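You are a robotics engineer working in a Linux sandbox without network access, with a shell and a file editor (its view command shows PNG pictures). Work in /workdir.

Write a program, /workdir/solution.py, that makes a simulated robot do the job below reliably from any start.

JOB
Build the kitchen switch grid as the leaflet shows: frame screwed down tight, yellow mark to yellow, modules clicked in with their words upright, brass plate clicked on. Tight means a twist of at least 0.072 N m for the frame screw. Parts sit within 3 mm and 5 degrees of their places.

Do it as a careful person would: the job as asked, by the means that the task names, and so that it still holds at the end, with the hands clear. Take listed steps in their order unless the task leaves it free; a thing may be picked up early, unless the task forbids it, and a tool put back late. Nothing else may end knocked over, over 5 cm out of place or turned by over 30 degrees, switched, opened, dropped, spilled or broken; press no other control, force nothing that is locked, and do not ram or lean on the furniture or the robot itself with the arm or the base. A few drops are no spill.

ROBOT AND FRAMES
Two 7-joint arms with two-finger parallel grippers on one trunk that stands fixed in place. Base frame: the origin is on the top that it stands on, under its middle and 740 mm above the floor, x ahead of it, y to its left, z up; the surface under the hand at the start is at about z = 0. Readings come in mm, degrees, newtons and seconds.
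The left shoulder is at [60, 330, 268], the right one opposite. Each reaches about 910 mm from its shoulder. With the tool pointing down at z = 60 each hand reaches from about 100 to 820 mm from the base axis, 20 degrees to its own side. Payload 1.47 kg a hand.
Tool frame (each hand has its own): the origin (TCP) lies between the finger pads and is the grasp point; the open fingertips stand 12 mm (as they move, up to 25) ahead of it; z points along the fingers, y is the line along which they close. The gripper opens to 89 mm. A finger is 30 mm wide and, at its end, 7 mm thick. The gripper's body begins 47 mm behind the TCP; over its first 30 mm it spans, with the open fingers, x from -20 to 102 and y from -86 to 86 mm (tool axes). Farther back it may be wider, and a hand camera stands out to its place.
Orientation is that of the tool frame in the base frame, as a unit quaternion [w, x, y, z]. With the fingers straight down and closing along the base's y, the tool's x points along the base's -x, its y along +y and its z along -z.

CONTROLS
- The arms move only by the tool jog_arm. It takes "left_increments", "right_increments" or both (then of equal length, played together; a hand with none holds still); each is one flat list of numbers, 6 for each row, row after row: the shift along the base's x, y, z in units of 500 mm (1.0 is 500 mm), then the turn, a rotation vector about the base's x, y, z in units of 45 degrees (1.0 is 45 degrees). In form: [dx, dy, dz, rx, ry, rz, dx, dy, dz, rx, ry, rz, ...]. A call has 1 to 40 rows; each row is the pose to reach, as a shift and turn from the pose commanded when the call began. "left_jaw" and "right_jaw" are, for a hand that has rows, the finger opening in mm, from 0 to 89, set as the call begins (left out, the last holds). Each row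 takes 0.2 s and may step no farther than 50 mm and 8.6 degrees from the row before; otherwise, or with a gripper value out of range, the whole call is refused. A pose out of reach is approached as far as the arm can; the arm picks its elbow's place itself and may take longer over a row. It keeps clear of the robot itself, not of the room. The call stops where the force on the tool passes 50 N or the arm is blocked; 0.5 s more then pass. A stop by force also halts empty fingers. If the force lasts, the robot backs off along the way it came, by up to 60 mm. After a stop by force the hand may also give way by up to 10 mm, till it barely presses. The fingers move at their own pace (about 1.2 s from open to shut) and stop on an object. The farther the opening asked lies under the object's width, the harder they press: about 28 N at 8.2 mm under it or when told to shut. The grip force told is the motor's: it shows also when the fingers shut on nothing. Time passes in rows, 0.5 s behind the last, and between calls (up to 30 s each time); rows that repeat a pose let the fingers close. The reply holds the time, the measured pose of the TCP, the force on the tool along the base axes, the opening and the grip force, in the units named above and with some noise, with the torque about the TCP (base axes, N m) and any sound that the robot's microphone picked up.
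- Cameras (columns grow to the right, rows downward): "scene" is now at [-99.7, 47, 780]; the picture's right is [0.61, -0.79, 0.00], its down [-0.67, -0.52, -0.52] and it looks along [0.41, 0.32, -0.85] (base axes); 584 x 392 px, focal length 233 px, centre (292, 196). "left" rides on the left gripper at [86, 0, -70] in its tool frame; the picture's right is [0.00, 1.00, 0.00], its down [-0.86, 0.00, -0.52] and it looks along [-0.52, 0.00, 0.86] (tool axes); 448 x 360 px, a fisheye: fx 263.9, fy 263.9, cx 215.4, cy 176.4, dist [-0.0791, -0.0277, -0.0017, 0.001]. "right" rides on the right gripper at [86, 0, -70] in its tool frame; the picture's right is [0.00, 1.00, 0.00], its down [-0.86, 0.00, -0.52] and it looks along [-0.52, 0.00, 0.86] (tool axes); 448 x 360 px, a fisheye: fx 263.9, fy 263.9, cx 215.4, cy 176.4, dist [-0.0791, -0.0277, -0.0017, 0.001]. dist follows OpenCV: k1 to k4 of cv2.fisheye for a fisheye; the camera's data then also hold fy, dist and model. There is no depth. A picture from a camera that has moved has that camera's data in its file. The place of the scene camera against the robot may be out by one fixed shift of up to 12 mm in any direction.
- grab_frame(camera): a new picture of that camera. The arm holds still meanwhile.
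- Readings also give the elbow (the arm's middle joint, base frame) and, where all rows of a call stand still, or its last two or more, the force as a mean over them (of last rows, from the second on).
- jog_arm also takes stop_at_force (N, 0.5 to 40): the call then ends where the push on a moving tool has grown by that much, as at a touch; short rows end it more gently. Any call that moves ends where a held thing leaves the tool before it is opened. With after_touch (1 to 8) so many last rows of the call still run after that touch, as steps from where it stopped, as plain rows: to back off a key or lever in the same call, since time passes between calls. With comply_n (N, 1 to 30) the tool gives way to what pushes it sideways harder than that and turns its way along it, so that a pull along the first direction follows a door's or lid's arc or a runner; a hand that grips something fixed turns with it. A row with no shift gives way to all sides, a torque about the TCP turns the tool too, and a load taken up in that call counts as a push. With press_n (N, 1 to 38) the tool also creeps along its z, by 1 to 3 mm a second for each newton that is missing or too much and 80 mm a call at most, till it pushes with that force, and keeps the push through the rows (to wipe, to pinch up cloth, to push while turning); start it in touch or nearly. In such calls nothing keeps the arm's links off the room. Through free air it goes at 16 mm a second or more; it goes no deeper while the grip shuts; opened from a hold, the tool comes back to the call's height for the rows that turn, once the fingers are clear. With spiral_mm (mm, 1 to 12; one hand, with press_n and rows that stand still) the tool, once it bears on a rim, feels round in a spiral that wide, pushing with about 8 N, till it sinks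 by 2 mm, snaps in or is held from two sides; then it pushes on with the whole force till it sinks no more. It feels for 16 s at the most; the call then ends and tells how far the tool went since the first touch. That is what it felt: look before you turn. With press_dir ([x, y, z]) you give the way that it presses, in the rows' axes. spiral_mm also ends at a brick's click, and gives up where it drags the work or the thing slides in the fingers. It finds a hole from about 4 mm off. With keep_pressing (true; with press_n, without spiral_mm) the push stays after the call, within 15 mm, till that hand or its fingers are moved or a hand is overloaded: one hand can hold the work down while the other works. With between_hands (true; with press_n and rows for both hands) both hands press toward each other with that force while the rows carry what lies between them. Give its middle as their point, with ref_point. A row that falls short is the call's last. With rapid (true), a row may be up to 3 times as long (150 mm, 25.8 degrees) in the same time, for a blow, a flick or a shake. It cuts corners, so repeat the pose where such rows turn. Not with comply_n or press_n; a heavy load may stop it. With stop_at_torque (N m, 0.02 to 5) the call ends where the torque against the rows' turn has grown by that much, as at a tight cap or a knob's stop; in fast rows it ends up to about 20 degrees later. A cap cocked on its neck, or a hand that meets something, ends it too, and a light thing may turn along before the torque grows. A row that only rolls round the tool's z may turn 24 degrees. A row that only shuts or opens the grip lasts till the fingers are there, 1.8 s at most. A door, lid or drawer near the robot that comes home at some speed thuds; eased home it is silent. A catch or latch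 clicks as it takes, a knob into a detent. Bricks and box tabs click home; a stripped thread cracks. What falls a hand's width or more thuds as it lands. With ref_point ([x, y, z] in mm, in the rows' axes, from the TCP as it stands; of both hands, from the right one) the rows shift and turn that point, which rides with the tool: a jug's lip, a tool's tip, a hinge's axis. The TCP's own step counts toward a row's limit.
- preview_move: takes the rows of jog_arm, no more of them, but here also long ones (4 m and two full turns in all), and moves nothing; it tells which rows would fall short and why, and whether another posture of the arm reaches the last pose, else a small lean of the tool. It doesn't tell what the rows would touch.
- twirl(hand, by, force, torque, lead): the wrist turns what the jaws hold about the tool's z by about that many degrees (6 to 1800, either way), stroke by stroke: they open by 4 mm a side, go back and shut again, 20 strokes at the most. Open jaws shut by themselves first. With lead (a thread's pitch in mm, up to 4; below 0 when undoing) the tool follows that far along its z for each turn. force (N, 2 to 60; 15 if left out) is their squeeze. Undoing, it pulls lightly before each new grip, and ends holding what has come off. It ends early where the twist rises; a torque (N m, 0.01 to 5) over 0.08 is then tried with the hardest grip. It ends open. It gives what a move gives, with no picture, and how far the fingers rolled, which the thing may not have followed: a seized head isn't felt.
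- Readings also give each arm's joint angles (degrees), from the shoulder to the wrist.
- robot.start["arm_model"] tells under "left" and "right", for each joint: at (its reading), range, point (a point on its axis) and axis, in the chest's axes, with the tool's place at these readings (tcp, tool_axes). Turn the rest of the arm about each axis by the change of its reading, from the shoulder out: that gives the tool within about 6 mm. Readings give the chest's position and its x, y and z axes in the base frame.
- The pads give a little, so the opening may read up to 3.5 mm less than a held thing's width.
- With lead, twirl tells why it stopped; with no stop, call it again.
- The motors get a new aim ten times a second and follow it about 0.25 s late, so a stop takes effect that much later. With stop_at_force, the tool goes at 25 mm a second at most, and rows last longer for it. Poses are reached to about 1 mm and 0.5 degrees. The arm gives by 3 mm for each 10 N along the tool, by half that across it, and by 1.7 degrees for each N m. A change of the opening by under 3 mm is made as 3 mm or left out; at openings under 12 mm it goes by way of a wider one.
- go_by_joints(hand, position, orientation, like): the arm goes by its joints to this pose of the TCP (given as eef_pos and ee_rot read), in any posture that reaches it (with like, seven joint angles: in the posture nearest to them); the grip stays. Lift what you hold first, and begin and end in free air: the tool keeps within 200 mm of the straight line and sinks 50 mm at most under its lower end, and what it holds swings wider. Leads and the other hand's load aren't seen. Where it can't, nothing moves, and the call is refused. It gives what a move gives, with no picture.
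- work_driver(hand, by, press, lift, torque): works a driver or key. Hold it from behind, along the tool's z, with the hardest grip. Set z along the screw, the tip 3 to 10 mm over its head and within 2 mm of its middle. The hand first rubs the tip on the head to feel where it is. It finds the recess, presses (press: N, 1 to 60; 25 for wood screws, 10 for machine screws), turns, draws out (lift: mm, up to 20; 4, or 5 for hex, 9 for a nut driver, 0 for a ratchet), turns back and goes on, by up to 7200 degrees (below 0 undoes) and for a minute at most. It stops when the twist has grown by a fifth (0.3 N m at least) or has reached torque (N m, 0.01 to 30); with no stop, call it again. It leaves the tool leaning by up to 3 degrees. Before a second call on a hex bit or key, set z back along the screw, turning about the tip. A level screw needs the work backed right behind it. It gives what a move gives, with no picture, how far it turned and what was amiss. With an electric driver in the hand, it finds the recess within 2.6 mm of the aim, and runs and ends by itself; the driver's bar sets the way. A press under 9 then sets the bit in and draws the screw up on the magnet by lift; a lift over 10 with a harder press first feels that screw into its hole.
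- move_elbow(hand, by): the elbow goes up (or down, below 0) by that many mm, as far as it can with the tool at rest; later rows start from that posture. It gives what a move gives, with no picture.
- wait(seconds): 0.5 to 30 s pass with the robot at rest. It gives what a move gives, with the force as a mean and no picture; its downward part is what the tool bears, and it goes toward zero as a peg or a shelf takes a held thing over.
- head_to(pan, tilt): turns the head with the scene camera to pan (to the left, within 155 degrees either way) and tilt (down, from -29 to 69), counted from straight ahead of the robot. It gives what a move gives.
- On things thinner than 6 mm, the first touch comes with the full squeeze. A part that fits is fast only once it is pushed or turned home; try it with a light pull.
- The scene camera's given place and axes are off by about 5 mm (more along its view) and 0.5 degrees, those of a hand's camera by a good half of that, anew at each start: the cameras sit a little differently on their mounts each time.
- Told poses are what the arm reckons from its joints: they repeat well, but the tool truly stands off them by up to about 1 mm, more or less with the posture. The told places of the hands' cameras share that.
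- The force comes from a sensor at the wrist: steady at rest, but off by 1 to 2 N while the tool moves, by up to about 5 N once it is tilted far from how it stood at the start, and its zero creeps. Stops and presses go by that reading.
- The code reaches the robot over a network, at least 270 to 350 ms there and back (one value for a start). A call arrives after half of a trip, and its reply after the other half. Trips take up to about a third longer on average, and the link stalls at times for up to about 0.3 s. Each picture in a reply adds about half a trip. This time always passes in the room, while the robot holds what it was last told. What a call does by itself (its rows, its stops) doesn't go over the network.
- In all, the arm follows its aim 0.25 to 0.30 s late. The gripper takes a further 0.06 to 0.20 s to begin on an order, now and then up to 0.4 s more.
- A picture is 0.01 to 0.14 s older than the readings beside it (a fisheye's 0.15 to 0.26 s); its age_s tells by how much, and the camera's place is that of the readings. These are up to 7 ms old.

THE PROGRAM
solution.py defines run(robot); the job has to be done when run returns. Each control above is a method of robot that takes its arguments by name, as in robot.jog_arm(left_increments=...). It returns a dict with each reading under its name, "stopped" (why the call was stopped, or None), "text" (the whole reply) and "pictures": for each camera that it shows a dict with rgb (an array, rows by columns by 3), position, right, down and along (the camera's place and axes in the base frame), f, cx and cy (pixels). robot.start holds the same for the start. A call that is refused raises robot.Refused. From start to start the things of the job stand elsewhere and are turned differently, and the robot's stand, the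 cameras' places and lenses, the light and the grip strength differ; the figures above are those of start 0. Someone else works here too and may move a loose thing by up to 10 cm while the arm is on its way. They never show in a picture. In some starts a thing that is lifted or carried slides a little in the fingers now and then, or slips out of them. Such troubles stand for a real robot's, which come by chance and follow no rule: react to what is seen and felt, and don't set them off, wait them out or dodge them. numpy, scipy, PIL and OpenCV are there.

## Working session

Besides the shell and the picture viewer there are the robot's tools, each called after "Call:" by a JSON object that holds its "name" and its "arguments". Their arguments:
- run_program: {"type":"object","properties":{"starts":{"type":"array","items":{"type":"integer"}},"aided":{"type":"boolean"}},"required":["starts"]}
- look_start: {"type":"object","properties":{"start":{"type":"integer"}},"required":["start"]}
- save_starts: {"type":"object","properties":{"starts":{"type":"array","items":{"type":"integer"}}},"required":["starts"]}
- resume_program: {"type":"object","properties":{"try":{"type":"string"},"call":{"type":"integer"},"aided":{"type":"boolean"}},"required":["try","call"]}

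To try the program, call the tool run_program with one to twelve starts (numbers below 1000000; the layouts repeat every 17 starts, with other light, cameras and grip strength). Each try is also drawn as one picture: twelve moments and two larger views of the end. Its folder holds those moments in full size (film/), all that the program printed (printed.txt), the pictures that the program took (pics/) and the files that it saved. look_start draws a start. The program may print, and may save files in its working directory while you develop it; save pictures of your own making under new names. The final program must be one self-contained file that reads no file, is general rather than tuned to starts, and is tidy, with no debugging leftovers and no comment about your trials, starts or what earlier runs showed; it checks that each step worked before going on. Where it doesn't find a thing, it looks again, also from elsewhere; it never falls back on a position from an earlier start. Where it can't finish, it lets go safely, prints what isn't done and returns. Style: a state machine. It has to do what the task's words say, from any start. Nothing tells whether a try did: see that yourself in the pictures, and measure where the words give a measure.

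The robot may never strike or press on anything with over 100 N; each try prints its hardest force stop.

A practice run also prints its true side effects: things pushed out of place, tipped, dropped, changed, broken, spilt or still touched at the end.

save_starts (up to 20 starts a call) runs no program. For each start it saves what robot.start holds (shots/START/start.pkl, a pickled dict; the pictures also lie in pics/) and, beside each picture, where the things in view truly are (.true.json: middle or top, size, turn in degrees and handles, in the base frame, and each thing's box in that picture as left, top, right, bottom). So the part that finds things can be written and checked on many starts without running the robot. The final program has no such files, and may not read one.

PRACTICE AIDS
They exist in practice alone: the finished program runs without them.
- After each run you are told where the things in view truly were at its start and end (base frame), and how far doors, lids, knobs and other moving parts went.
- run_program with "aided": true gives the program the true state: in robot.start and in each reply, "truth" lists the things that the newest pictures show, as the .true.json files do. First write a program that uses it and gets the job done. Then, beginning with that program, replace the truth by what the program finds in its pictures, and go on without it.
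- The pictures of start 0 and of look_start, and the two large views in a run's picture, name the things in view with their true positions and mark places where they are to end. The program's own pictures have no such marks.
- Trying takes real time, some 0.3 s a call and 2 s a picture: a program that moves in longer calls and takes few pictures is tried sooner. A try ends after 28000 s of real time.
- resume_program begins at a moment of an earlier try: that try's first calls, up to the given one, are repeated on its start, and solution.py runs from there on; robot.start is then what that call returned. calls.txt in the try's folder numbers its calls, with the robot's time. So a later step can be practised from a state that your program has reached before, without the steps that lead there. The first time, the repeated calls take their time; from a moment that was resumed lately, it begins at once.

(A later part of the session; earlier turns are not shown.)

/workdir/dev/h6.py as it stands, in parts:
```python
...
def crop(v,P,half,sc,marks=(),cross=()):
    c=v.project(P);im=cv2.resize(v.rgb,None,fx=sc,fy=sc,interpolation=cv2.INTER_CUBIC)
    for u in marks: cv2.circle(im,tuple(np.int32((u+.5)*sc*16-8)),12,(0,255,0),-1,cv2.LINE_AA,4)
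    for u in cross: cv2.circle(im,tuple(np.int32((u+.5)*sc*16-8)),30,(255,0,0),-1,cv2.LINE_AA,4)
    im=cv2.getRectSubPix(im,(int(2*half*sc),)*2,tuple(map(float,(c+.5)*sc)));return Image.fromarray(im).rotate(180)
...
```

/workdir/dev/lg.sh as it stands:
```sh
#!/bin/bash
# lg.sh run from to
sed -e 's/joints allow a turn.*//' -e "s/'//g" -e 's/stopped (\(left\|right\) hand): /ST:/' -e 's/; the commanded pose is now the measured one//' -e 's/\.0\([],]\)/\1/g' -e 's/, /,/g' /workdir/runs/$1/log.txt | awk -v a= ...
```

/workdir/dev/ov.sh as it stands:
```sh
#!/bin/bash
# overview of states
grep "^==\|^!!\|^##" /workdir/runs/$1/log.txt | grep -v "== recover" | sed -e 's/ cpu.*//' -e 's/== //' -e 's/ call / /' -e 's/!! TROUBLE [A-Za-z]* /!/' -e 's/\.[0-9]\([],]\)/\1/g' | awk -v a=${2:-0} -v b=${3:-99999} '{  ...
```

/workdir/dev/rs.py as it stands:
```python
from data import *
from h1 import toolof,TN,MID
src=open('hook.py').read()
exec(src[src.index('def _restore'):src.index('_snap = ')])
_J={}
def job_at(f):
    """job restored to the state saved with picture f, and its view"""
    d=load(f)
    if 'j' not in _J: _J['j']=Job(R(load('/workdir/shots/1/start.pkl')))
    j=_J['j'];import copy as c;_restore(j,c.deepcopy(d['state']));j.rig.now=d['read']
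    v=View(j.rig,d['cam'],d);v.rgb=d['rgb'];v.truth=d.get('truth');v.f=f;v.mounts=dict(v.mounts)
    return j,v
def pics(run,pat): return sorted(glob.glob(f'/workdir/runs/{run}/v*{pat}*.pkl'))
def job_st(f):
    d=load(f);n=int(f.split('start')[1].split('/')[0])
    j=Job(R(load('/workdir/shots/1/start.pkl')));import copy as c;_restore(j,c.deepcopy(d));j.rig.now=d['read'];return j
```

```bash
cd /workdir; pgrep -af m3.py | cut -c1-80; grep -c OK dev/f0.txt; grep FAIL dev/f0.txt | cut -c1-400; dev/ov.sh 050_start118 0 200; n=$(grep -n "left the tool" runs/050_start118/log.txt | head -1 | cut -d: -f1); sed -n "$((n-16)),$((n+22))p" runs/050_start118/log.txt | sed -e "s/'//g" | cut -c1-270
```

```text
84
105 FAIL 28 drops 2 shifts 1 ['## drop screwdriver [363.  97.  15.] rest 0'] {'pick screwdriver HemmedIn no hand gets at the screwdriver': 15}
116 FAIL 33 drops 2 shifts 0 ['## drop screwdriver [370. 296.  15.] rest 0'] {'pick screwdriver HemmedIn no hand gets at the screwdriver': 15}
168 FAIL 5 drops 1 shifts 0 ['## drop frame [ 65. 464.  12.] rest 1'] {'pick frame HemmedIn no hand gets at the frame': 15}
find_box 0; survey 1; pick_frame 44; fit_frame 52; ## DROP frame [333, -31, 116]; !DROP; find_frame 57; pick_frame 62; fit_frame 70; pick_leftscrew 83; !the fingers land on something at the left screw; pick_leftscrew 93; !the fingers land on something at the left screw; rake_leftscrew 102; find_leftscrew 109; pick_leftscrew 117; hand_over_leftscrew 128; fit_leftscrew 139; secure_leftscrew 150; !the right hand was stopped: stopped in row 3 (r; secure_leftscrew 166; !the left screw does not stand in its hole; find_leftscrew 175; pick_leftscrew 187; !the left screw is not where it was; find_leftscrew 192; 
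  150 t365 jog_a r {right_jaw: 20.0, d: [0.0, 0.0, 0.0, 0.0, 0.0, 0.0]} [340.4, 6.1, 88.5] F [1.1, -0.4, 0.0] Tz -0.01 w 20.1  
== secure_leftscrew call 150 cpu 51
  151 t366 jog_a r {d: [-1.1, -1.0, 6.5, 0.1, -0.1, -0.0]} [339.3, 5.1, 94.7] F [0.7, -0.5, 0.0] Tz -0.01 w 20.1  
  152 t369 jog_a r {stop_at_force: 2, d: [0.0, 0.0, -12.0, 0.0, 0.0, 0.0]} [339.3, 5.4, 87.5] F [0.9, -0.4, 0.2] Tz 0.0 w 20.1 stopped in row 9 (right hand): the force on the tool changed by as much as was asked; the commanded pose now l 
  153 t370 jog_a r {d: [0.0, -0.3, 3.0, 0.2, -0.2, -0.0]} [338.9, 5.0, 90.4] F [0.4, -0.3, 0.0] Tz -0.01 w 20.1  
  154 t372 jog_a r {right_jaw: 0.0, d: [0.0, 0.0, 0.0, 0.0, 0.0, 0.0]} [338.9, 5.3, 90.2] F [0.5, 0.8, 0.0] Tz -0.02 w 8.9  
  155 t432 twirl r {by: 950, force: 15, lead: 0.7} [339.7, 6.0, 87.6] F [0.3, -0.1, 0.0] Tz 0.0 w 14.5  [35.0, 6.0, 15.0, 136.0, -3.0, 37.0, 73.0] fingers rolled: 950.0 strokes: 7
  156 t434 jog_a r {d: [-0.4, -0.9, 1.2, -0.6, 0.8, -0.0]} [339.0, 5.4, 88.7] F [0.4, -0.3, 0.0] Tz 0.0 w 14.5  
  157 t502 twirl r {by: 950, force: 15, lead: 0.07} [339.3, 5.9, 87.3] F [0.6, -0.3, 0.3] Tz -0.01 w 14.9  [29.0, 7.0, 21.0, 134.0, -4.0, 39.0, 42.0] fingers rolled: 867.0 strokes: 7
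  158 t503 jog_a r {d: [0.0, -0.8, 1.5, 0.2, -0.1, -0.0]} [340.0, 5.3, 88.5] F [0.7, -0.2, 0.3] Tz -0.01 w 14.9  
  159 t572 twirl r {by: 950, force: 15, lead: 0.07} [340.5, 5.1, 87.3] F [0.5, 0.0, 0.1] Tz -0.01 w 15.5  [34.0, 7.0, 16.0, 134.0, -3.0, 39.0, 110.0] fingers rolled: 950.0 strokes: 7
  160 t573 jog_a r {d: [-1.2, -0.0, 1.5, 0.4, -0.1, 0.0]} [339.2, 5.2, 88.8] F [0.2, -0.5, -0.5] Tz -0.01 w 15.5  
  161 t576 twirl r {by: 950, force: 15, lead: 0.07} [339.5, 5.8, 90.5] F [0.4, -0.4, 0.1] Tz -0.01 w 0.0 the grip shut on nothing [34.0, 6.0, 16.0, 134.0, -3.0, 39.0, 110.0] fingers rolled: 0.0 strokes: 0
  162 t577 jog_a r {d: [-0.2, -0.7, -1.7, 0.0, 0.0, -0.0]} [339.5, 5.7, 90.4] F [0.2, 0.4, 3.4] Tz 0.0 w 0.0  
  163 t579 jog_a r {d: [-0.2, -0.6, -1.6, -0.1, 0.1, -0.0]} [339.5, 5.7, 90.4] F [-0.6, -0.2, 5.5] Tz 0.0 w 0.0  
  164 t580 jog_a r {d: [-0.2, -0.6, -1.6, -0.1, 0.1, -0.0]} [339.6, 5.7, 90.3] F [-1.6, 0.0, 8.9] Tz -0.01 w 0.0  
  165 t581 jog_a r {d: [-0.1, -0.2, 40.0, 0.0, 0.0, 0.0]} [338.2, 2.9, 124.1] F [0.7, -0.5, -0.2] Tz -0.01 w 0.0 stopped in row 3 (right hand): the held thing left the tool; the commanded pose is now the measured one 
!! TROUBLE Trouble the right hand was stopped: stopped in row 3 (right hand): the held thing left the tool; the commanded pose is now the measured one
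== recover_leftscrew call 165 cpu 51
  166 t582 wait r {seconds: 0.5} [338.2, 3.1, 124.4] F [0.7, -0.1, 0.1] Tz -0.02 w 0.0  
== secure_leftscrew call 166 cpu 51
  167 t584 jog_a r {right_jaw: 20.0, d: [0.0, 0.0, 0.0, 0.0, 0.0, 0.0]} [338.2, 3.1, 124.3] F [0.8, -0.3, 0.1] Tz -0.02 w 20.1  
  168 t586 go_by r {} [339.8, 4.9, 122.1] F [0.6, -0.2, 0.5] Tz 0.0 w 20.1  
  169 t587 jog_a r {d: [-0.5, 0.2, -21.1, 0.2, -0.2, 0.2]} [338.7, 5.2, 100.5] F [0.4, -0.3, 0.0] Tz 0.01 w 20.1  
  170 t591 jog_a r {stop_at_force: 2, d: [0.0, 0.0, -18.0, 0.0, 0.0, 0.0]} [338.6, 5.4, 87.4] F [0.2, -0.4, 0.6] Tz -0.01 w 20.1 stopped in row 16 (right hand): the force on the tool changed by as much as was asked; the commanded pose now  
  171 t592 jog_a r {d: [0.7, -0.3, 3.0, -0.3, -0.0, -0.2]} [339.3, 4.9, 90.7] F [0.9, -0.2, 0.0] Tz 0.01 w 20.1  
  172 t594 jog_a r {right_jaw: 0.0, d: [0.0, 0.0, 0.0, 0.0, 0.0, 0.0]} [339.3, 4.9, 90.6] F [0.5, -0.5, -0.1] Tz 0.01 w 0.0  
  173 t596 jog_a r {right_jaw: 20.0, d: [0.0, 0.0, 0.0, 0.0, 0.0, 0.0]} [339.3, 5.0, 90.6] F [0.4, -0.5, -0.3] Tz 0.0 w 20.1  
  174 t598 jog_a r {d: [-0.1, -0.1, 40.2, -0.0, -0.1, -0.0]} [339.4, 5.0, 130.6] F [0.9, -0.7, 0.0] Tz -0.01 w 20.1  
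!! TROUBLE Trouble the left screw does not stand in its hole
== recover_leftscrew call 174 cpu 51
  175 t599 wait r {seconds: 0.5} [339.4, 5.1, 130.4] F [0.9, -0.5, 0.0] Tz -0.01 w 20.1  
== find_leftscrew call 175 cpu 51
  176 t602 go_by r {} [364.5, -504.4, 295.3] F [0.7, -0.6, 0.3] Tz 0.01 w 20.1  
  177 t609 go_by l {} [367.3, 6.3, 197.9] F [0.4, 0.0, 0.0] Tz 0.0 w 88.4  
  178 snap left
  179 t613 go_by l {} [363.0, 505.4, 295.1] F [0.2, -0.2, 0.0] Tz -0.02 w 88.4  
  180 t619 go_by r {} [410.0, -29.3, 119.5] F [0.8, -0.1, 0.2] Tz -0.01 w 20.1  
  181 t622 jog_a r {right_jaw: 89.0, d: [0.0, 0.0, 0.0, 0.0, 0.0, 0.0]} [410.1, -29.3, 119.5] F [0.8, -0.1, 0.3] Tz -0.01 w 88.8  
```

```bash
cd /workdir && dev/ov.sh 050_start108 190 500; grep "## DROP" runs/050_start108/log.txt runs/050_start105/log.txt runs/050_start110/log.txt; dev/ov.sh 050_start105 150 420; dev/ov.sh 050_start110 190 500
```

```text
fit_rightscrew 194; secure_rightscrew 206; pick_screwdriver 214; hand_over_screwdriver 223; fit_screwdriver 234; ## DROP screwdriver [298, -95, 206]; !DROP; find_screwdriver 239; pick_screwdriver 245; !the right hand was stopped: stopped in row 4 (r; hand_over_screwdriver 260; fit_screwdriver 270; ## DROP screwdriver [336, 96, 261]; !DROP; find_screwdriver 275; pick_screwdriver 280; !the fingers land on something at the screwdrive; pick_screwdriver 289; !the fingers land on something at the screwdrive; rake_screwdriver 297; !no hand can push the screwdriver; find_screwdriver 298; pick_screwdriver 304; !the fingers land on something at the screwdrive; find_screwdriver 313; pick_screwdriver 358; !the fingers land on something at the screwdrive; rake_screwdriver 367; !no hand can push the screwdriver; find_screwdriver 368; pick_screwdriver 373; !the fingers land on something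 at the screwdrive; find_screwdriver 383; pick_screwdriver 428; !the fingers land on something at the screwdrive; rake_screwdriver 437; !no hand can push the screwdriver; give_up_screwdriver 437; clear_screwdriver 437; 
runs/050_start108/log.txt:## DROP frame [286.3, 186.8, 114.3]
runs/050_start108/log.txt:## DROP screwdriver [298.2, -95.1, 206.0]
runs/050_start108/log.txt:## DROP screwdriver [336.6, 96.0, 261.8]
runs/050_start105/log.txt:## DROP frame [342.0, -38.9, 119.0]
runs/050_start105/log.txt:## DROP screwdriver [377.8, 45.0, 293.3]
runs/050_start105/log.txt:## DROP screwdriver [373.1, -63.4, 303.6]
runs/050_start110/log.txt:## DROP frame [558.7, -38.9, 117.1]
runs/050_start110/log.txt:## DROP screwdriver [529.0, -134.7, 314.5]
runs/050_start110/log.txt:## DROP screwdriver [287.2, -50.5, 203.7]
secure_rightscrew 159; pick_screwdriver 167; hand_over_screwdriver 177; fit_screwdriver 188; ## DROP screwdriver [377, 45, 293]; !DROP; find_screwdriver 195; pick_screwdriver 200; hand_over_screwdriver 208; fit_screwdriver 218; ## DROP screwdriver [373, -63, 303]; !DROP; find_screwdriver 223; !the screwdriver is nowhere to be seen; find_screwdriver 306; !the screwdriver is nowhere to be seen; find_screwdriver 385; !the screwdriver is nowhere to be seen; 
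pick_screwdriver 195; !the screwdriver is not where it was; find_screwdriver 200; !the screwdriver is nowhere to be seen; find_screwdriver 282; pick_screwdriver 326; hand_over_screwdriver 338; ## DROP screwdriver [287, -50, 203]; !DROP; find_screwdriver 344; pick_screwdriver 350; shift_screwdriver 362; pick_screwdriver 369; hand_over_screwdriver 378; fit_screwdriver 390; hand_over_screwdriver 419; put_back_screwdriver 430; 
```

```bash
cd /workdir && cat dev/q6.py; ls runs/050_start108/v02[4-9]* runs/050_start105/v02[2-4]*; dev/lg.sh 050_start108 239 297 210
```

```text
from rs import *
import cv2,sys
# q6 run:call ... raw pictures with the current thing's believed pose
ims=[]
for a in sys.argv[1:]:
    run,n=a.split(':');f=glob.glob(f'/workdir/runs/{run}/v{int(n):04d}*')[0]
    j,v=job_at(f);t=j.thing;im=v.rgb.copy();cv2.putText(im,a[4:],(2,14),0,0.5,(0,255,0),1);ims.append(im)
while len(ims)%4: ims.append(ims[0]*0)
cv2.imwrite('a.png',np.vstack([np.hstack(ims[i:i+4]) for i in range(0,len(ims),4)])[...,::-1])
runs/050_start105/v0226_find_screwdriver.pkl
runs/050_start105/v0228_find_screwdriver.pkl
runs/050_start105/v0230_find_screwdriver.pkl
runs/050_start105/v0232_find_screwdriver.pkl
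runs/050_start105/v0234_find_screwdriver.pkl
runs/050_start105/v0236_find_screwdriver.pkl
runs/050_start105/v0238_find_screwdriver.pkl
runs/050_start105/v0240_find_screwdriver.pkl
runs/050_start105/v0243_find_screwdriver.pkl
runs/050_start105/v0245_find_screwdriver.pkl
runs/050_start105/v0247_find_screwdriver.pkl
runs/050_start105/v0249_find_screwdriver.pkl
runs/050_start108/v0243_find_screwdriver.pkl
runs/050_start108/v0245_find_screwdriver.pkl
runs/050_start108/v0249_pick_screwdriver.pkl
runs/050_start108/v0253_pick_screwdriver.pkl
runs/050_start108/v0264_hand_over_screwdriver.pkl
runs/050_start108/v0265_hand_over_screwdriver.pkl
runs/050_start108/v0278_find_screwdriver.pkl
runs/050_start108/v0280_find_screwdriver.pkl
runs/050_start108/v0285_pick_screwdriver.pkl
runs/050_start108/v0293_pick_screwdriver.pkl
  239 t789 jog_a l {left_jaw: 55,d: [0,0,0,0,0,0]} [299.5,-78.3,220] F [0.2,-0.5,0] Tz -0.04 w 55.2  
== find_screwdriver call 239 cpu 58
  242 t800 jog_a r {right_jaw: 89,d: [0,0,0,0,0,0]} [325.4,-94.9,196.9] F [-0.2,-0.2,-0.3] Tz -0.02 w 88.8  
  243 snap right
   settle 0.6 rest 0 [-10.9,-8.5,27.9] 73
   settle 0.42 rest 0 [16.1,0.5,-0.5] 154
   settle 0.35 rest 0 [-14.2,-43.1,62.6] -55
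  245 snap right
   settle 0.59 rest 0 [-1.1,1.7,3.1] 74
== pick_screwdriver call 245 cpu 64
  247 t818 jog_a r {right_jaw: 55,d: [0,0,0,0,0,0]} [329.5,-103.8,141.3] F [-0.5,-0.4,-0.1] Tz -0.07 w 54.7  
  248 preview every row is in reach
   grip right pass 31 55 lean 22 [341.5,-49.9,70] True
  249 snap right
   settle 0.37 rest 0 [1,-1.9,-7.7] 72
  251 t824 jog_a r {right_jaw: 55,d: [0,0,0,0,0,0]} [330.7,-92.3,142.3] F [-0.2,-0.4,0] Tz -0.03 w 54.7  
  252 preview every row is in reach
   grip right pass 31 55 lean 12 [342.5,-51.8,62.3] True
  253 snap right
   settle 0.44 rest 0 [0.8,1.6,-0.3] 73
  254 t829 jog_a r {d: [2.9,-1.9,-1.8,2.4,1.2,1.4]} [333.2,-94.8,140.1] F [0,-0.4,0.1] Tz -0.02 w 54.7  
  255 t830 jog_a r {d: [1.3,9.6,-38.8,0,0,0]} [334.6,-85,101.6] F [-0.2,-0.5,0] Tz -0.02 w 54.7  
  256 t835 jog_a r {stop_at_force: 3,d: [1.1,8.4,-34,0,0,0]} [335.9,-76,67.8] F [-0.2,-0.5,0.2] Tz -0.03 w 54.7  
  257 t837 jog_a r {right_jaw: 0,d: [0,0,0,0,0,0]} [335.7,-76.2,67.8] F [-0.3,-0.4,0.4] Tz -0.03 w 32.3  
  258 t838 jog_a r {d: [23.5,77.3,26.5,0,0,0]} [335.3,-74.3,68.1] F [-0.6,-0.5,0] Tz -0.03 w 32.8 stopped in row 4 (right hand): the force on the tool passed its limit at 59 N (the readings are from after the 
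!! TROUBLE Trouble the right hand was stopped: stopped in row 4 (right hand): the force on the tool passed its limit at 59 N (the readings are from after the stop)
== recover_screwdriver call 258 cpu 70
  259 t840 wait r {seconds: 0.5} [335.9,-74.6,68.5] F [-0.3,-0.2,0] Tz -0.03 w 32.8  
  260 t841 jog_a r {d: [-0.1,-9.4,44,0,0,0]} [335.5,-85.1,112.8] F [-0.1,-0.3,-0.6] Tz -0.02 w 32.8  
== hand_over_screwdriver call 260 cpu 70
  261 t844 jog_a l {left_jaw: 55,d: [0,0,0,0,0,0]} [363,505.1,295.3] F [0.4,-0.1,-0.1] Tz 0.0 w 55.2  
  264 snap right
  265 snap left
   held vs nominal [1.3,0.1,-0.9,0,-0.7,-0.4] change [0.5,-0.8,-1,-0.4,-0.7,-0] offs [[0,-0,-0,-0],[-1.3,-0.3,0.1,0.16]] like [0.33,0.34]
  266 t851 jog_a l {d: [-2.4,-10.1,-6.2,0.9,-0.1,0.4]} [297.4,-38.9,260.9] F [0.2,-0.7,0.1] Tz -0.03 w 55.2  
  267 t856 jog_a l {stop_at_force: 4,d: [0.7,-43.6,-48.2,-0,-0,-0]} [298.1,-82.1,212.8] F [0.1,-0.4,0.3] Tz -0.02 w 55.2  
  268 t858 jog_a l {left_jaw: 0,d: [0,0,0,-0,-0,-0]} [298.6,-81.6,212.9] F [2.6,-0.7,0.2] Tz 0.0 w 34.7  
  269 t860 jog_a r {right_jaw: 55,d: [0,0,0,0,0,0]} [300.4,-120.8,187.5] F [-0.4,-0.2,0] Tz -0.12 w 54.4  
  270 t862 jog_a r {d: [-0.1,-51,54.4,-0,-0.1,-0.5]} [299.5,-172.1,242.6] F [-0.5,-0.4,-0.1] Tz -0.14 w 54.4  
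== fit_screwdriver call 270 cpu 71
## DROP screwdriver [336.6,96,261.8]
  272 t866 jog_a l {left_jaw: 57,d: [0,0,0,0,0,0]} [337.3,95.8,283.5] F [0.4,-0.2,-0.1] Tz -0.01 w 56.8  
  273 t869 jog_a l {left_jaw: 0,d: [0,0,0,0,0,0]} [337.3,95.7,283.4] F [0.2,0.1,-0.3] Tz 0.0 w 0.0  
!! TROUBLE Trouble DROP
== recover_screwdriver call 273 cpu 71
  274 t870 wait r {seconds: 0.5} [299.6,-171.8,242.5] F [-0.5,-0.3,-0.2] Tz -0.14 w 54.4  
  275 t872 jog_a l {left_jaw: 55,d: [0,0,0,0,0,0]} [337.3,95.7,283.4] F [0.3,0,-0.3] Tz -0.01 w 55.2  
== find_screwdriver call 275 cpu 71
  277 t878 jog_a l {left_jaw: 89,d: [0,0,0,0,0,0]} [364.2,95.1,196.9] F [-0.1,-0.2,-0.3] Tz -0.02 w 88.8  
  278 snap left
   settle 0.54 rest 0 [-0.5,-10.8,-6.3] -69
   settle 0.31 rest 0 [12,23.2,48.4] 117
   settle 0.16 rest 0 [-5.1,-12.6,-7] -84
  280 snap left
   settle 0.48 rest 0 [-3.6,3.2,3.3] -65
== pick_screwdriver call 280 cpu 78
  283 t899 jog_a l {left_jaw: 44,d: [0,0,0,0,0,0]} [496.5,49.7,105.9] F [0,0.2,-0.1] Tz 0.0 w 44.5  
  284 preview every row is in reach
   grip left pass 31 44 lean 23 [493,55.6,18.9] True
  285 snap left
   settle 0.55 rest 0 [1.1,-0.2,-0.3] -65
  286 t903 jog_a l {d: [-6.2,14.7,-37,-0.2,-0.8,0.2]} [489.8,64.7,68.6] F [0.1,0.1,-0.3] Tz 0.01 w 44.5  
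  287 t906 jog_a l {stop_at_force: 3,d: [-5.5,12.2,-32.3,0,0,0]} [486.8,71.7,50] F [0.2,0.2,-0.1] Tz 0.0 w 44.5 stopped in row 13 (left hand): the force on the tool changed by as much as was asked; the commande
  288 t908 jog_a l {d: [12.2,-26.4,69.1,0,0,0]} [498.6,45.7,119.5] F [-0.4,0.2,-0.5] Tz -0.02 w 44.5  
!! TROUBLE Trouble the fingers land on something at the screwdriver
== recover_screwdriver call 288 cpu 81
  289 t910 wait r {seconds: 0.5} [299.6,-171.8,242.5] F [-0.5,-0.3,-0.1] Tz -0.15 w 54.4  
== pick_screwdriver call 289 cpu 81
  291 t914 jog_a l {left_jaw: 55,d: [0,0,0,0,0,0]} [496.2,50.4,105.8] F [-0.2,0.4,-0.2] Tz -0.01 w 55.2  
  292 preview every row is in reach
   grip left pass 31 55 lean 23 [494.1,55.4,18.6] True
  293 snap left
   settle 0.52 rest 0 [-0,0.5,0] -65
  294 t918 jog_a l {d: [-6.1,14.3,-37.2,-0.2,0.1,-0]} [490.2,64.2,68.4] F [-0.1,0.1,-0.1] Tz -0.01 w 55.2  
  295 t921 jog_a l {stop_at_force: 3,d: [-5.5,12.2,-32.3,0,0,0]} [486.5,71.6,48.8] F [-0.3,0.5,0.4] Tz 0.01 w 55.2 stopped in row 13 (left hand): the force on the tool changed by as much as was asked; the comma
  296 t923 jog_a l {d: [11.8,-26.1,69.3,0,0,0]} [498.3,45.7,118.8] F [-0.2,0.2,-0.3] Tz -0.01 w 55.2  
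!! TROUBLE Trouble the fingers land on something at the screwdriver
== recover_screwdriver call 296 cpu 83
  297 t925 wait r {seconds: 0.5} [299.6,-171.8,242.5] F [-0.6,-0.3,-0.2] Tz -0.16 w 54.4  
== rake_screwdriver call 297 cpu 83
!! TROUBLE Trouble no hand can push the screwdriver
== recover_screwdriver call 297 cpu 83
```

```bash
cd /workdir && python3 -c "
from PIL import Image
a=Image.open('runs/050_start108/film.png').crop((0,600,1280,1000));b=Image.open('runs/050_start105/film.png').crop((0,600,1280,1000))
im=Image.new('RGB',(1280,800));im.paste(a,(0,0));im.paste(b,(0,400));im.save('dev/a.png')"
```

```text
(no output)
```

View /workdir/dev/a.png

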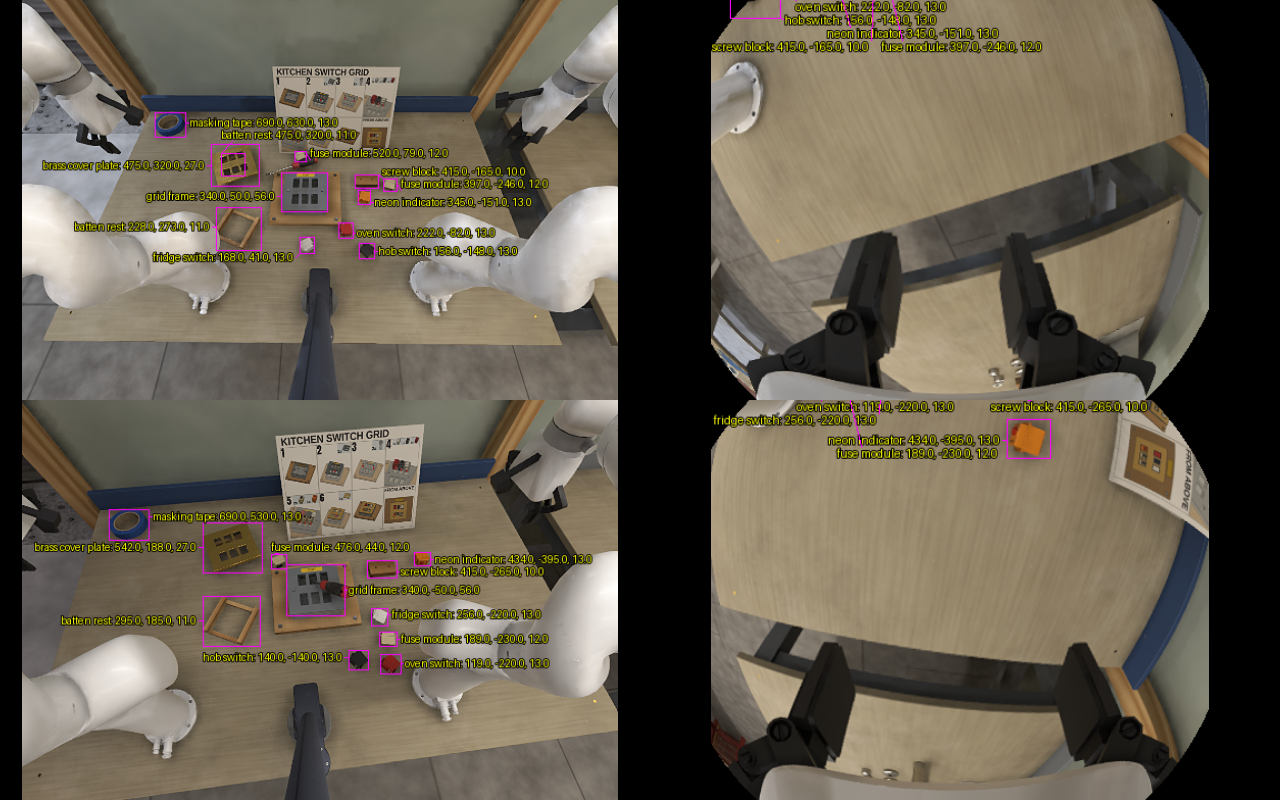

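```bash
cd /workdir && dev/lg.sh 050_start118 83 102 200; cat dev/rs.py; cd dev; python3 q6.py 050_start118:88 050_start118:97 050_start105:226 050_start105:228 050_start108:278 050_start108:280 050_start108:285 050_start110:200 2>&1 | tail -3; ls ../runs/050_start118/v00[89]* ../runs/050_start110/v0{19,20}*
```

```text
  83 snap right
== pick_leftscrew call 83 cpu 40
  86 t213 jog_a l {left_jaw: 12,d: [0,0,0,0,0,0]} [221.3,-173.3,98.6] F [-0.1,0.4,0.3] Tz -0.01 w 11.9  
  87 preview every row is in reach
   grip left pass 4 12 lean 0 [218,-160.2,3.5] True
  88 snap left
   settle 0.74 rest 0 [0,0.8,0] 100
  89 t216 jog_a l {d: [-0.7,0.8,-39.5,-0.2,-0.1,-5]} [221.2,-172.3,59.4] F [-0.1,0.2,0] Tz -0.02 w 11.9  
  90 t220 jog_a l {stop_at_force: 3,d: [-0,0,-27,0,0,0]} [221.2,-173,35.4] F [-0.2,0.7,1] Tz -0.01 w 11.9 stopped in row 14 (left hand): the force on the tool changed by as much as was asked; the comm
  91 t221 jog_a l {stop_at_force: 2,d: [-0.9,0.2,-14.3,0.2,0.1,-0.2]} [220.9,-173.1,35.4] F [0.1,0.5,0.5] Tz -0.02 w 11.9 stopped in row 2 (left hand): the force on the tool changed by as much as was 
  92 t223 jog_a l {d: [-0.1,0.3,75,0,0,0]} [220.3,-171.8,110.6] F [0,0.5,0] Tz -0.02 w 11.9  
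!! TROUBLE Trouble the fingers land on something at the left screw
== recover_leftscrew call 92 cpu 42
  93 t225 wait r {seconds: 0.5} [405.5,-390.9,295.2] F [0.6,-0.4,-0.1] Tz 0.0 w 49.5  
== pick_leftscrew call 93 cpu 42
  95 t230 jog_a l {left_jaw: 16,d: [0,0,0,0,0,0]} [216.2,-149.6,98.5] F [-0.2,0.7,0.2] Tz -0.01 w 15.8  
  96 preview every row is in reach
   grip left pass 4 16 lean 15 [218,-159.5,3.5] True
  97 snap left
   settle 0.8 rest 0 [0,0,0] 100
  98 t233 jog_a l {d: [1.9,-10.3,-39,-0.1,-0.2,-0]} [218.1,-159.7,59.4] F [-0.1,0.5,0.3] Tz -0.02 w 15.8  
  99 t237 jog_a l {stop_at_force: 3,d: [1.2,-6.9,-26.1,0,0,0]} [219.6,-166.8,35.4] F [-0.2,0.8,0.8] Tz -0.03 w 15.8 stopped in row 14 (left hand): the force on the tool changed by as much as was asked
  100 t238 jog_a l {stop_at_force: 2,d: [0.1,-2.7,-11.9,0.3,0.2,-0.2]} [219.7,-166.8,35.4] F [-0.1,0.6,0.6] Tz -0.02 w 15.8 stopped in row 3 (left hand): the force on the tool changed by as much as wa
  101 t240 jog_a l {d: [-3.6,19.5,72.3,0,0,0]} [216.1,-147,107.6] F [-0.4,0.3,-0.1] Tz 0.0 w 15.8  
!! TROUBLE Trouble the fingers land on something at the left screw
== recover_leftscrew call 101 cpu 45
  102 t241 wait r {seconds: 0.5} [405.5,-391,295.2] F [0.6,-0.4,-0.1] Tz 0.0 w 49.5  
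== rake_leftscrew call 102 cpu 45
from data import *
from h1 import toolof,TN,MID
src=open('hook.py').read()
exec(src[src.index('def _restore'):src.index('_snap = ')])
_J={}
def job_at(f):
    """job restored to the state saved with picture f, and its view"""
    d=load(f)
    if 'j' not in _J: _J['j']=Job(R(load('/workdir/shots/1/start.pkl')))
    j=_J['j'];import copy as c;_restore(j,c.deepcopy(d['state']));j.rig.now=d['read']
    v=View(j.rig,d['cam'],d);v.rgb=d['rgb'];v.truth=d.get('truth');v.f=f;v.mounts=dict(v.mounts)
    return j,v
def pics(run,pat): return sorted(glob.glob(f'/workdir/runs/{run}/v*{pat}*.pkl'))
def job_st(f):
    d=load(f);n=int(f.split('start')[1].split('/')[0])
    j=Job(R(load('/workdir/shots/1/start.pkl')));import copy as c;_restore(j,c.deepcopy(d));j.rig.now=d['read'];return j
    run,n=a.split(':');f=glob.glob(f'/workdir/runs/{run}/v{int(n):04d}*')[0]
                         ~~~~~~~~~~~~~~~~~~~~~~~~~~~~~~~~~~~~~~~~~~~~~~~~^^^
IndexError: list index out of range
../runs/050_start110/v0191_find_screwdriver.pkl
../runs/050_start110/v0193_find_screwdriver.pkl
../runs/050_start110/v0195_find_screwdriver.pkl
../runs/050_start110/v0199_pick_screwdriver.pkl
../runs/050_start110/v0203_find_screwdriver.pkl
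../runs/050_start110/v0205_find_screwdriver.pkl
../runs/050_start110/v0207_find_screwdriver.pkl
../runs/050_start110/v0209_find_screwdriver.pkl
../runs/050_start118/v0083_fit_frame.pkl
../runs/050_start118/v0088_pick_leftscrew.pkl
../runs/050_start118/v0097_pick_leftscrew.pkl
```

```bash
cd /workdir/dev; python3 q6.py 050_start118:88 050_start118:97 050_start105:226 050_start105:228 050_start108:278 050_start108:285 050_start110:191 050_start110:199; cd ..; dev/lg.sh 050_start110 186 212 170
```

```text
  186 t676 jog_a r {right_jaw: 0,d: [0,0,0,0,0,0]} [530,-134.8,336.7] F [0.2,0,-0.4] Tz -0.01 w 0.0  
!! TROUBLE Trouble DROP
== recover_screwdriver call 186 cpu 48
  187 t678 wait r {seconds: 0.5} [530,-134.8,336.7] F [0.4,0.2,-0.3] Tz -0.01 w 0.0  
  188 t680 jog_a r {right_jaw: 55,d: [0,0,0,0,0,0]} [530,-134.8,336.6] F [0.1,0.2,-0.4] Tz -0.01 w 54.9  
== find_screwdriver call 188 cpu 48
  190 t686 jog_a r {right_jaw: 89,d: [0,0,0,0,0,0]} [556.8,-134.3,196.8] F [-0.9,0.8,0.4] Tz 0.05 w 88.9  
  191 snap right
   settle 0.3 rest 0 [42.1,2.1,97.1] 179
   settle 0.26 rest 0 [-15.1,-42.6,82.7] 18
   settle 0.24 rest 0 [19.8,-5.7,25.8] 162
  193 snap right
   settle 0.08 rest 0 [9.9,5,-103.4] -100
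  195 snap right
   settle 0.37 rest 0 [4.1,-4.5,-70.5] 3
== pick_screwdriver call 195 cpu 56
  197 t708 jog_a r {right_jaw: 55,d: [0,0,0,0,0,0]} [583.9,-131.8,201.3] F [0,0.8,0.2] Tz 0.03 w 54.9  
  198 preview every row is in reach
   grip right pass 31 55 lean 22 [565,-129.9,95.7] False
  199 snap right
   settle 0.31 rest 0 [-50.3,13.3,-37] 177
!! TROUBLE Trouble the screwdriver is not where it was
== recover_screwdriver call 199 cpu 59
  200 t712 wait r {seconds: 0.5} [583.9,-131.8,201.3] F [0,0.6,0.2] Tz 0.03 w 54.9  
== find_screwdriver call 200 cpu 59
  202 t718 jog_a r {right_jaw: 89,d: [0,0,0,0,0,0]} [591.7,-130.5,197.3] F [-1,0.8,0.4] Tz 0.05 w 88.9  
  203 snap right
   settle 0.18 rest 0 [-13.7,8.4,-6.6] 179
   settle 0.25 rest 0 [21.8,-3.8,26.6] 164
   settle 0.39 rest 0 [-2.8,5.8,1.7] 161
  205 snap right
   settle 0.19 rest 0 [4.1,23.9,50.6] 120
  207 snap right
   settle 0.3 rest 0 [-12.5,9.8,25.6] -179
  209 snap right
   settle 0.21 rest 0 [8.7,-9.1,-12] -103
  211 snap right
   settle 0.25 rest 0 [-20.2,-1,19.1] 21
   settle 0.3 rest 0 [19,28.5,-29.3] -94
```

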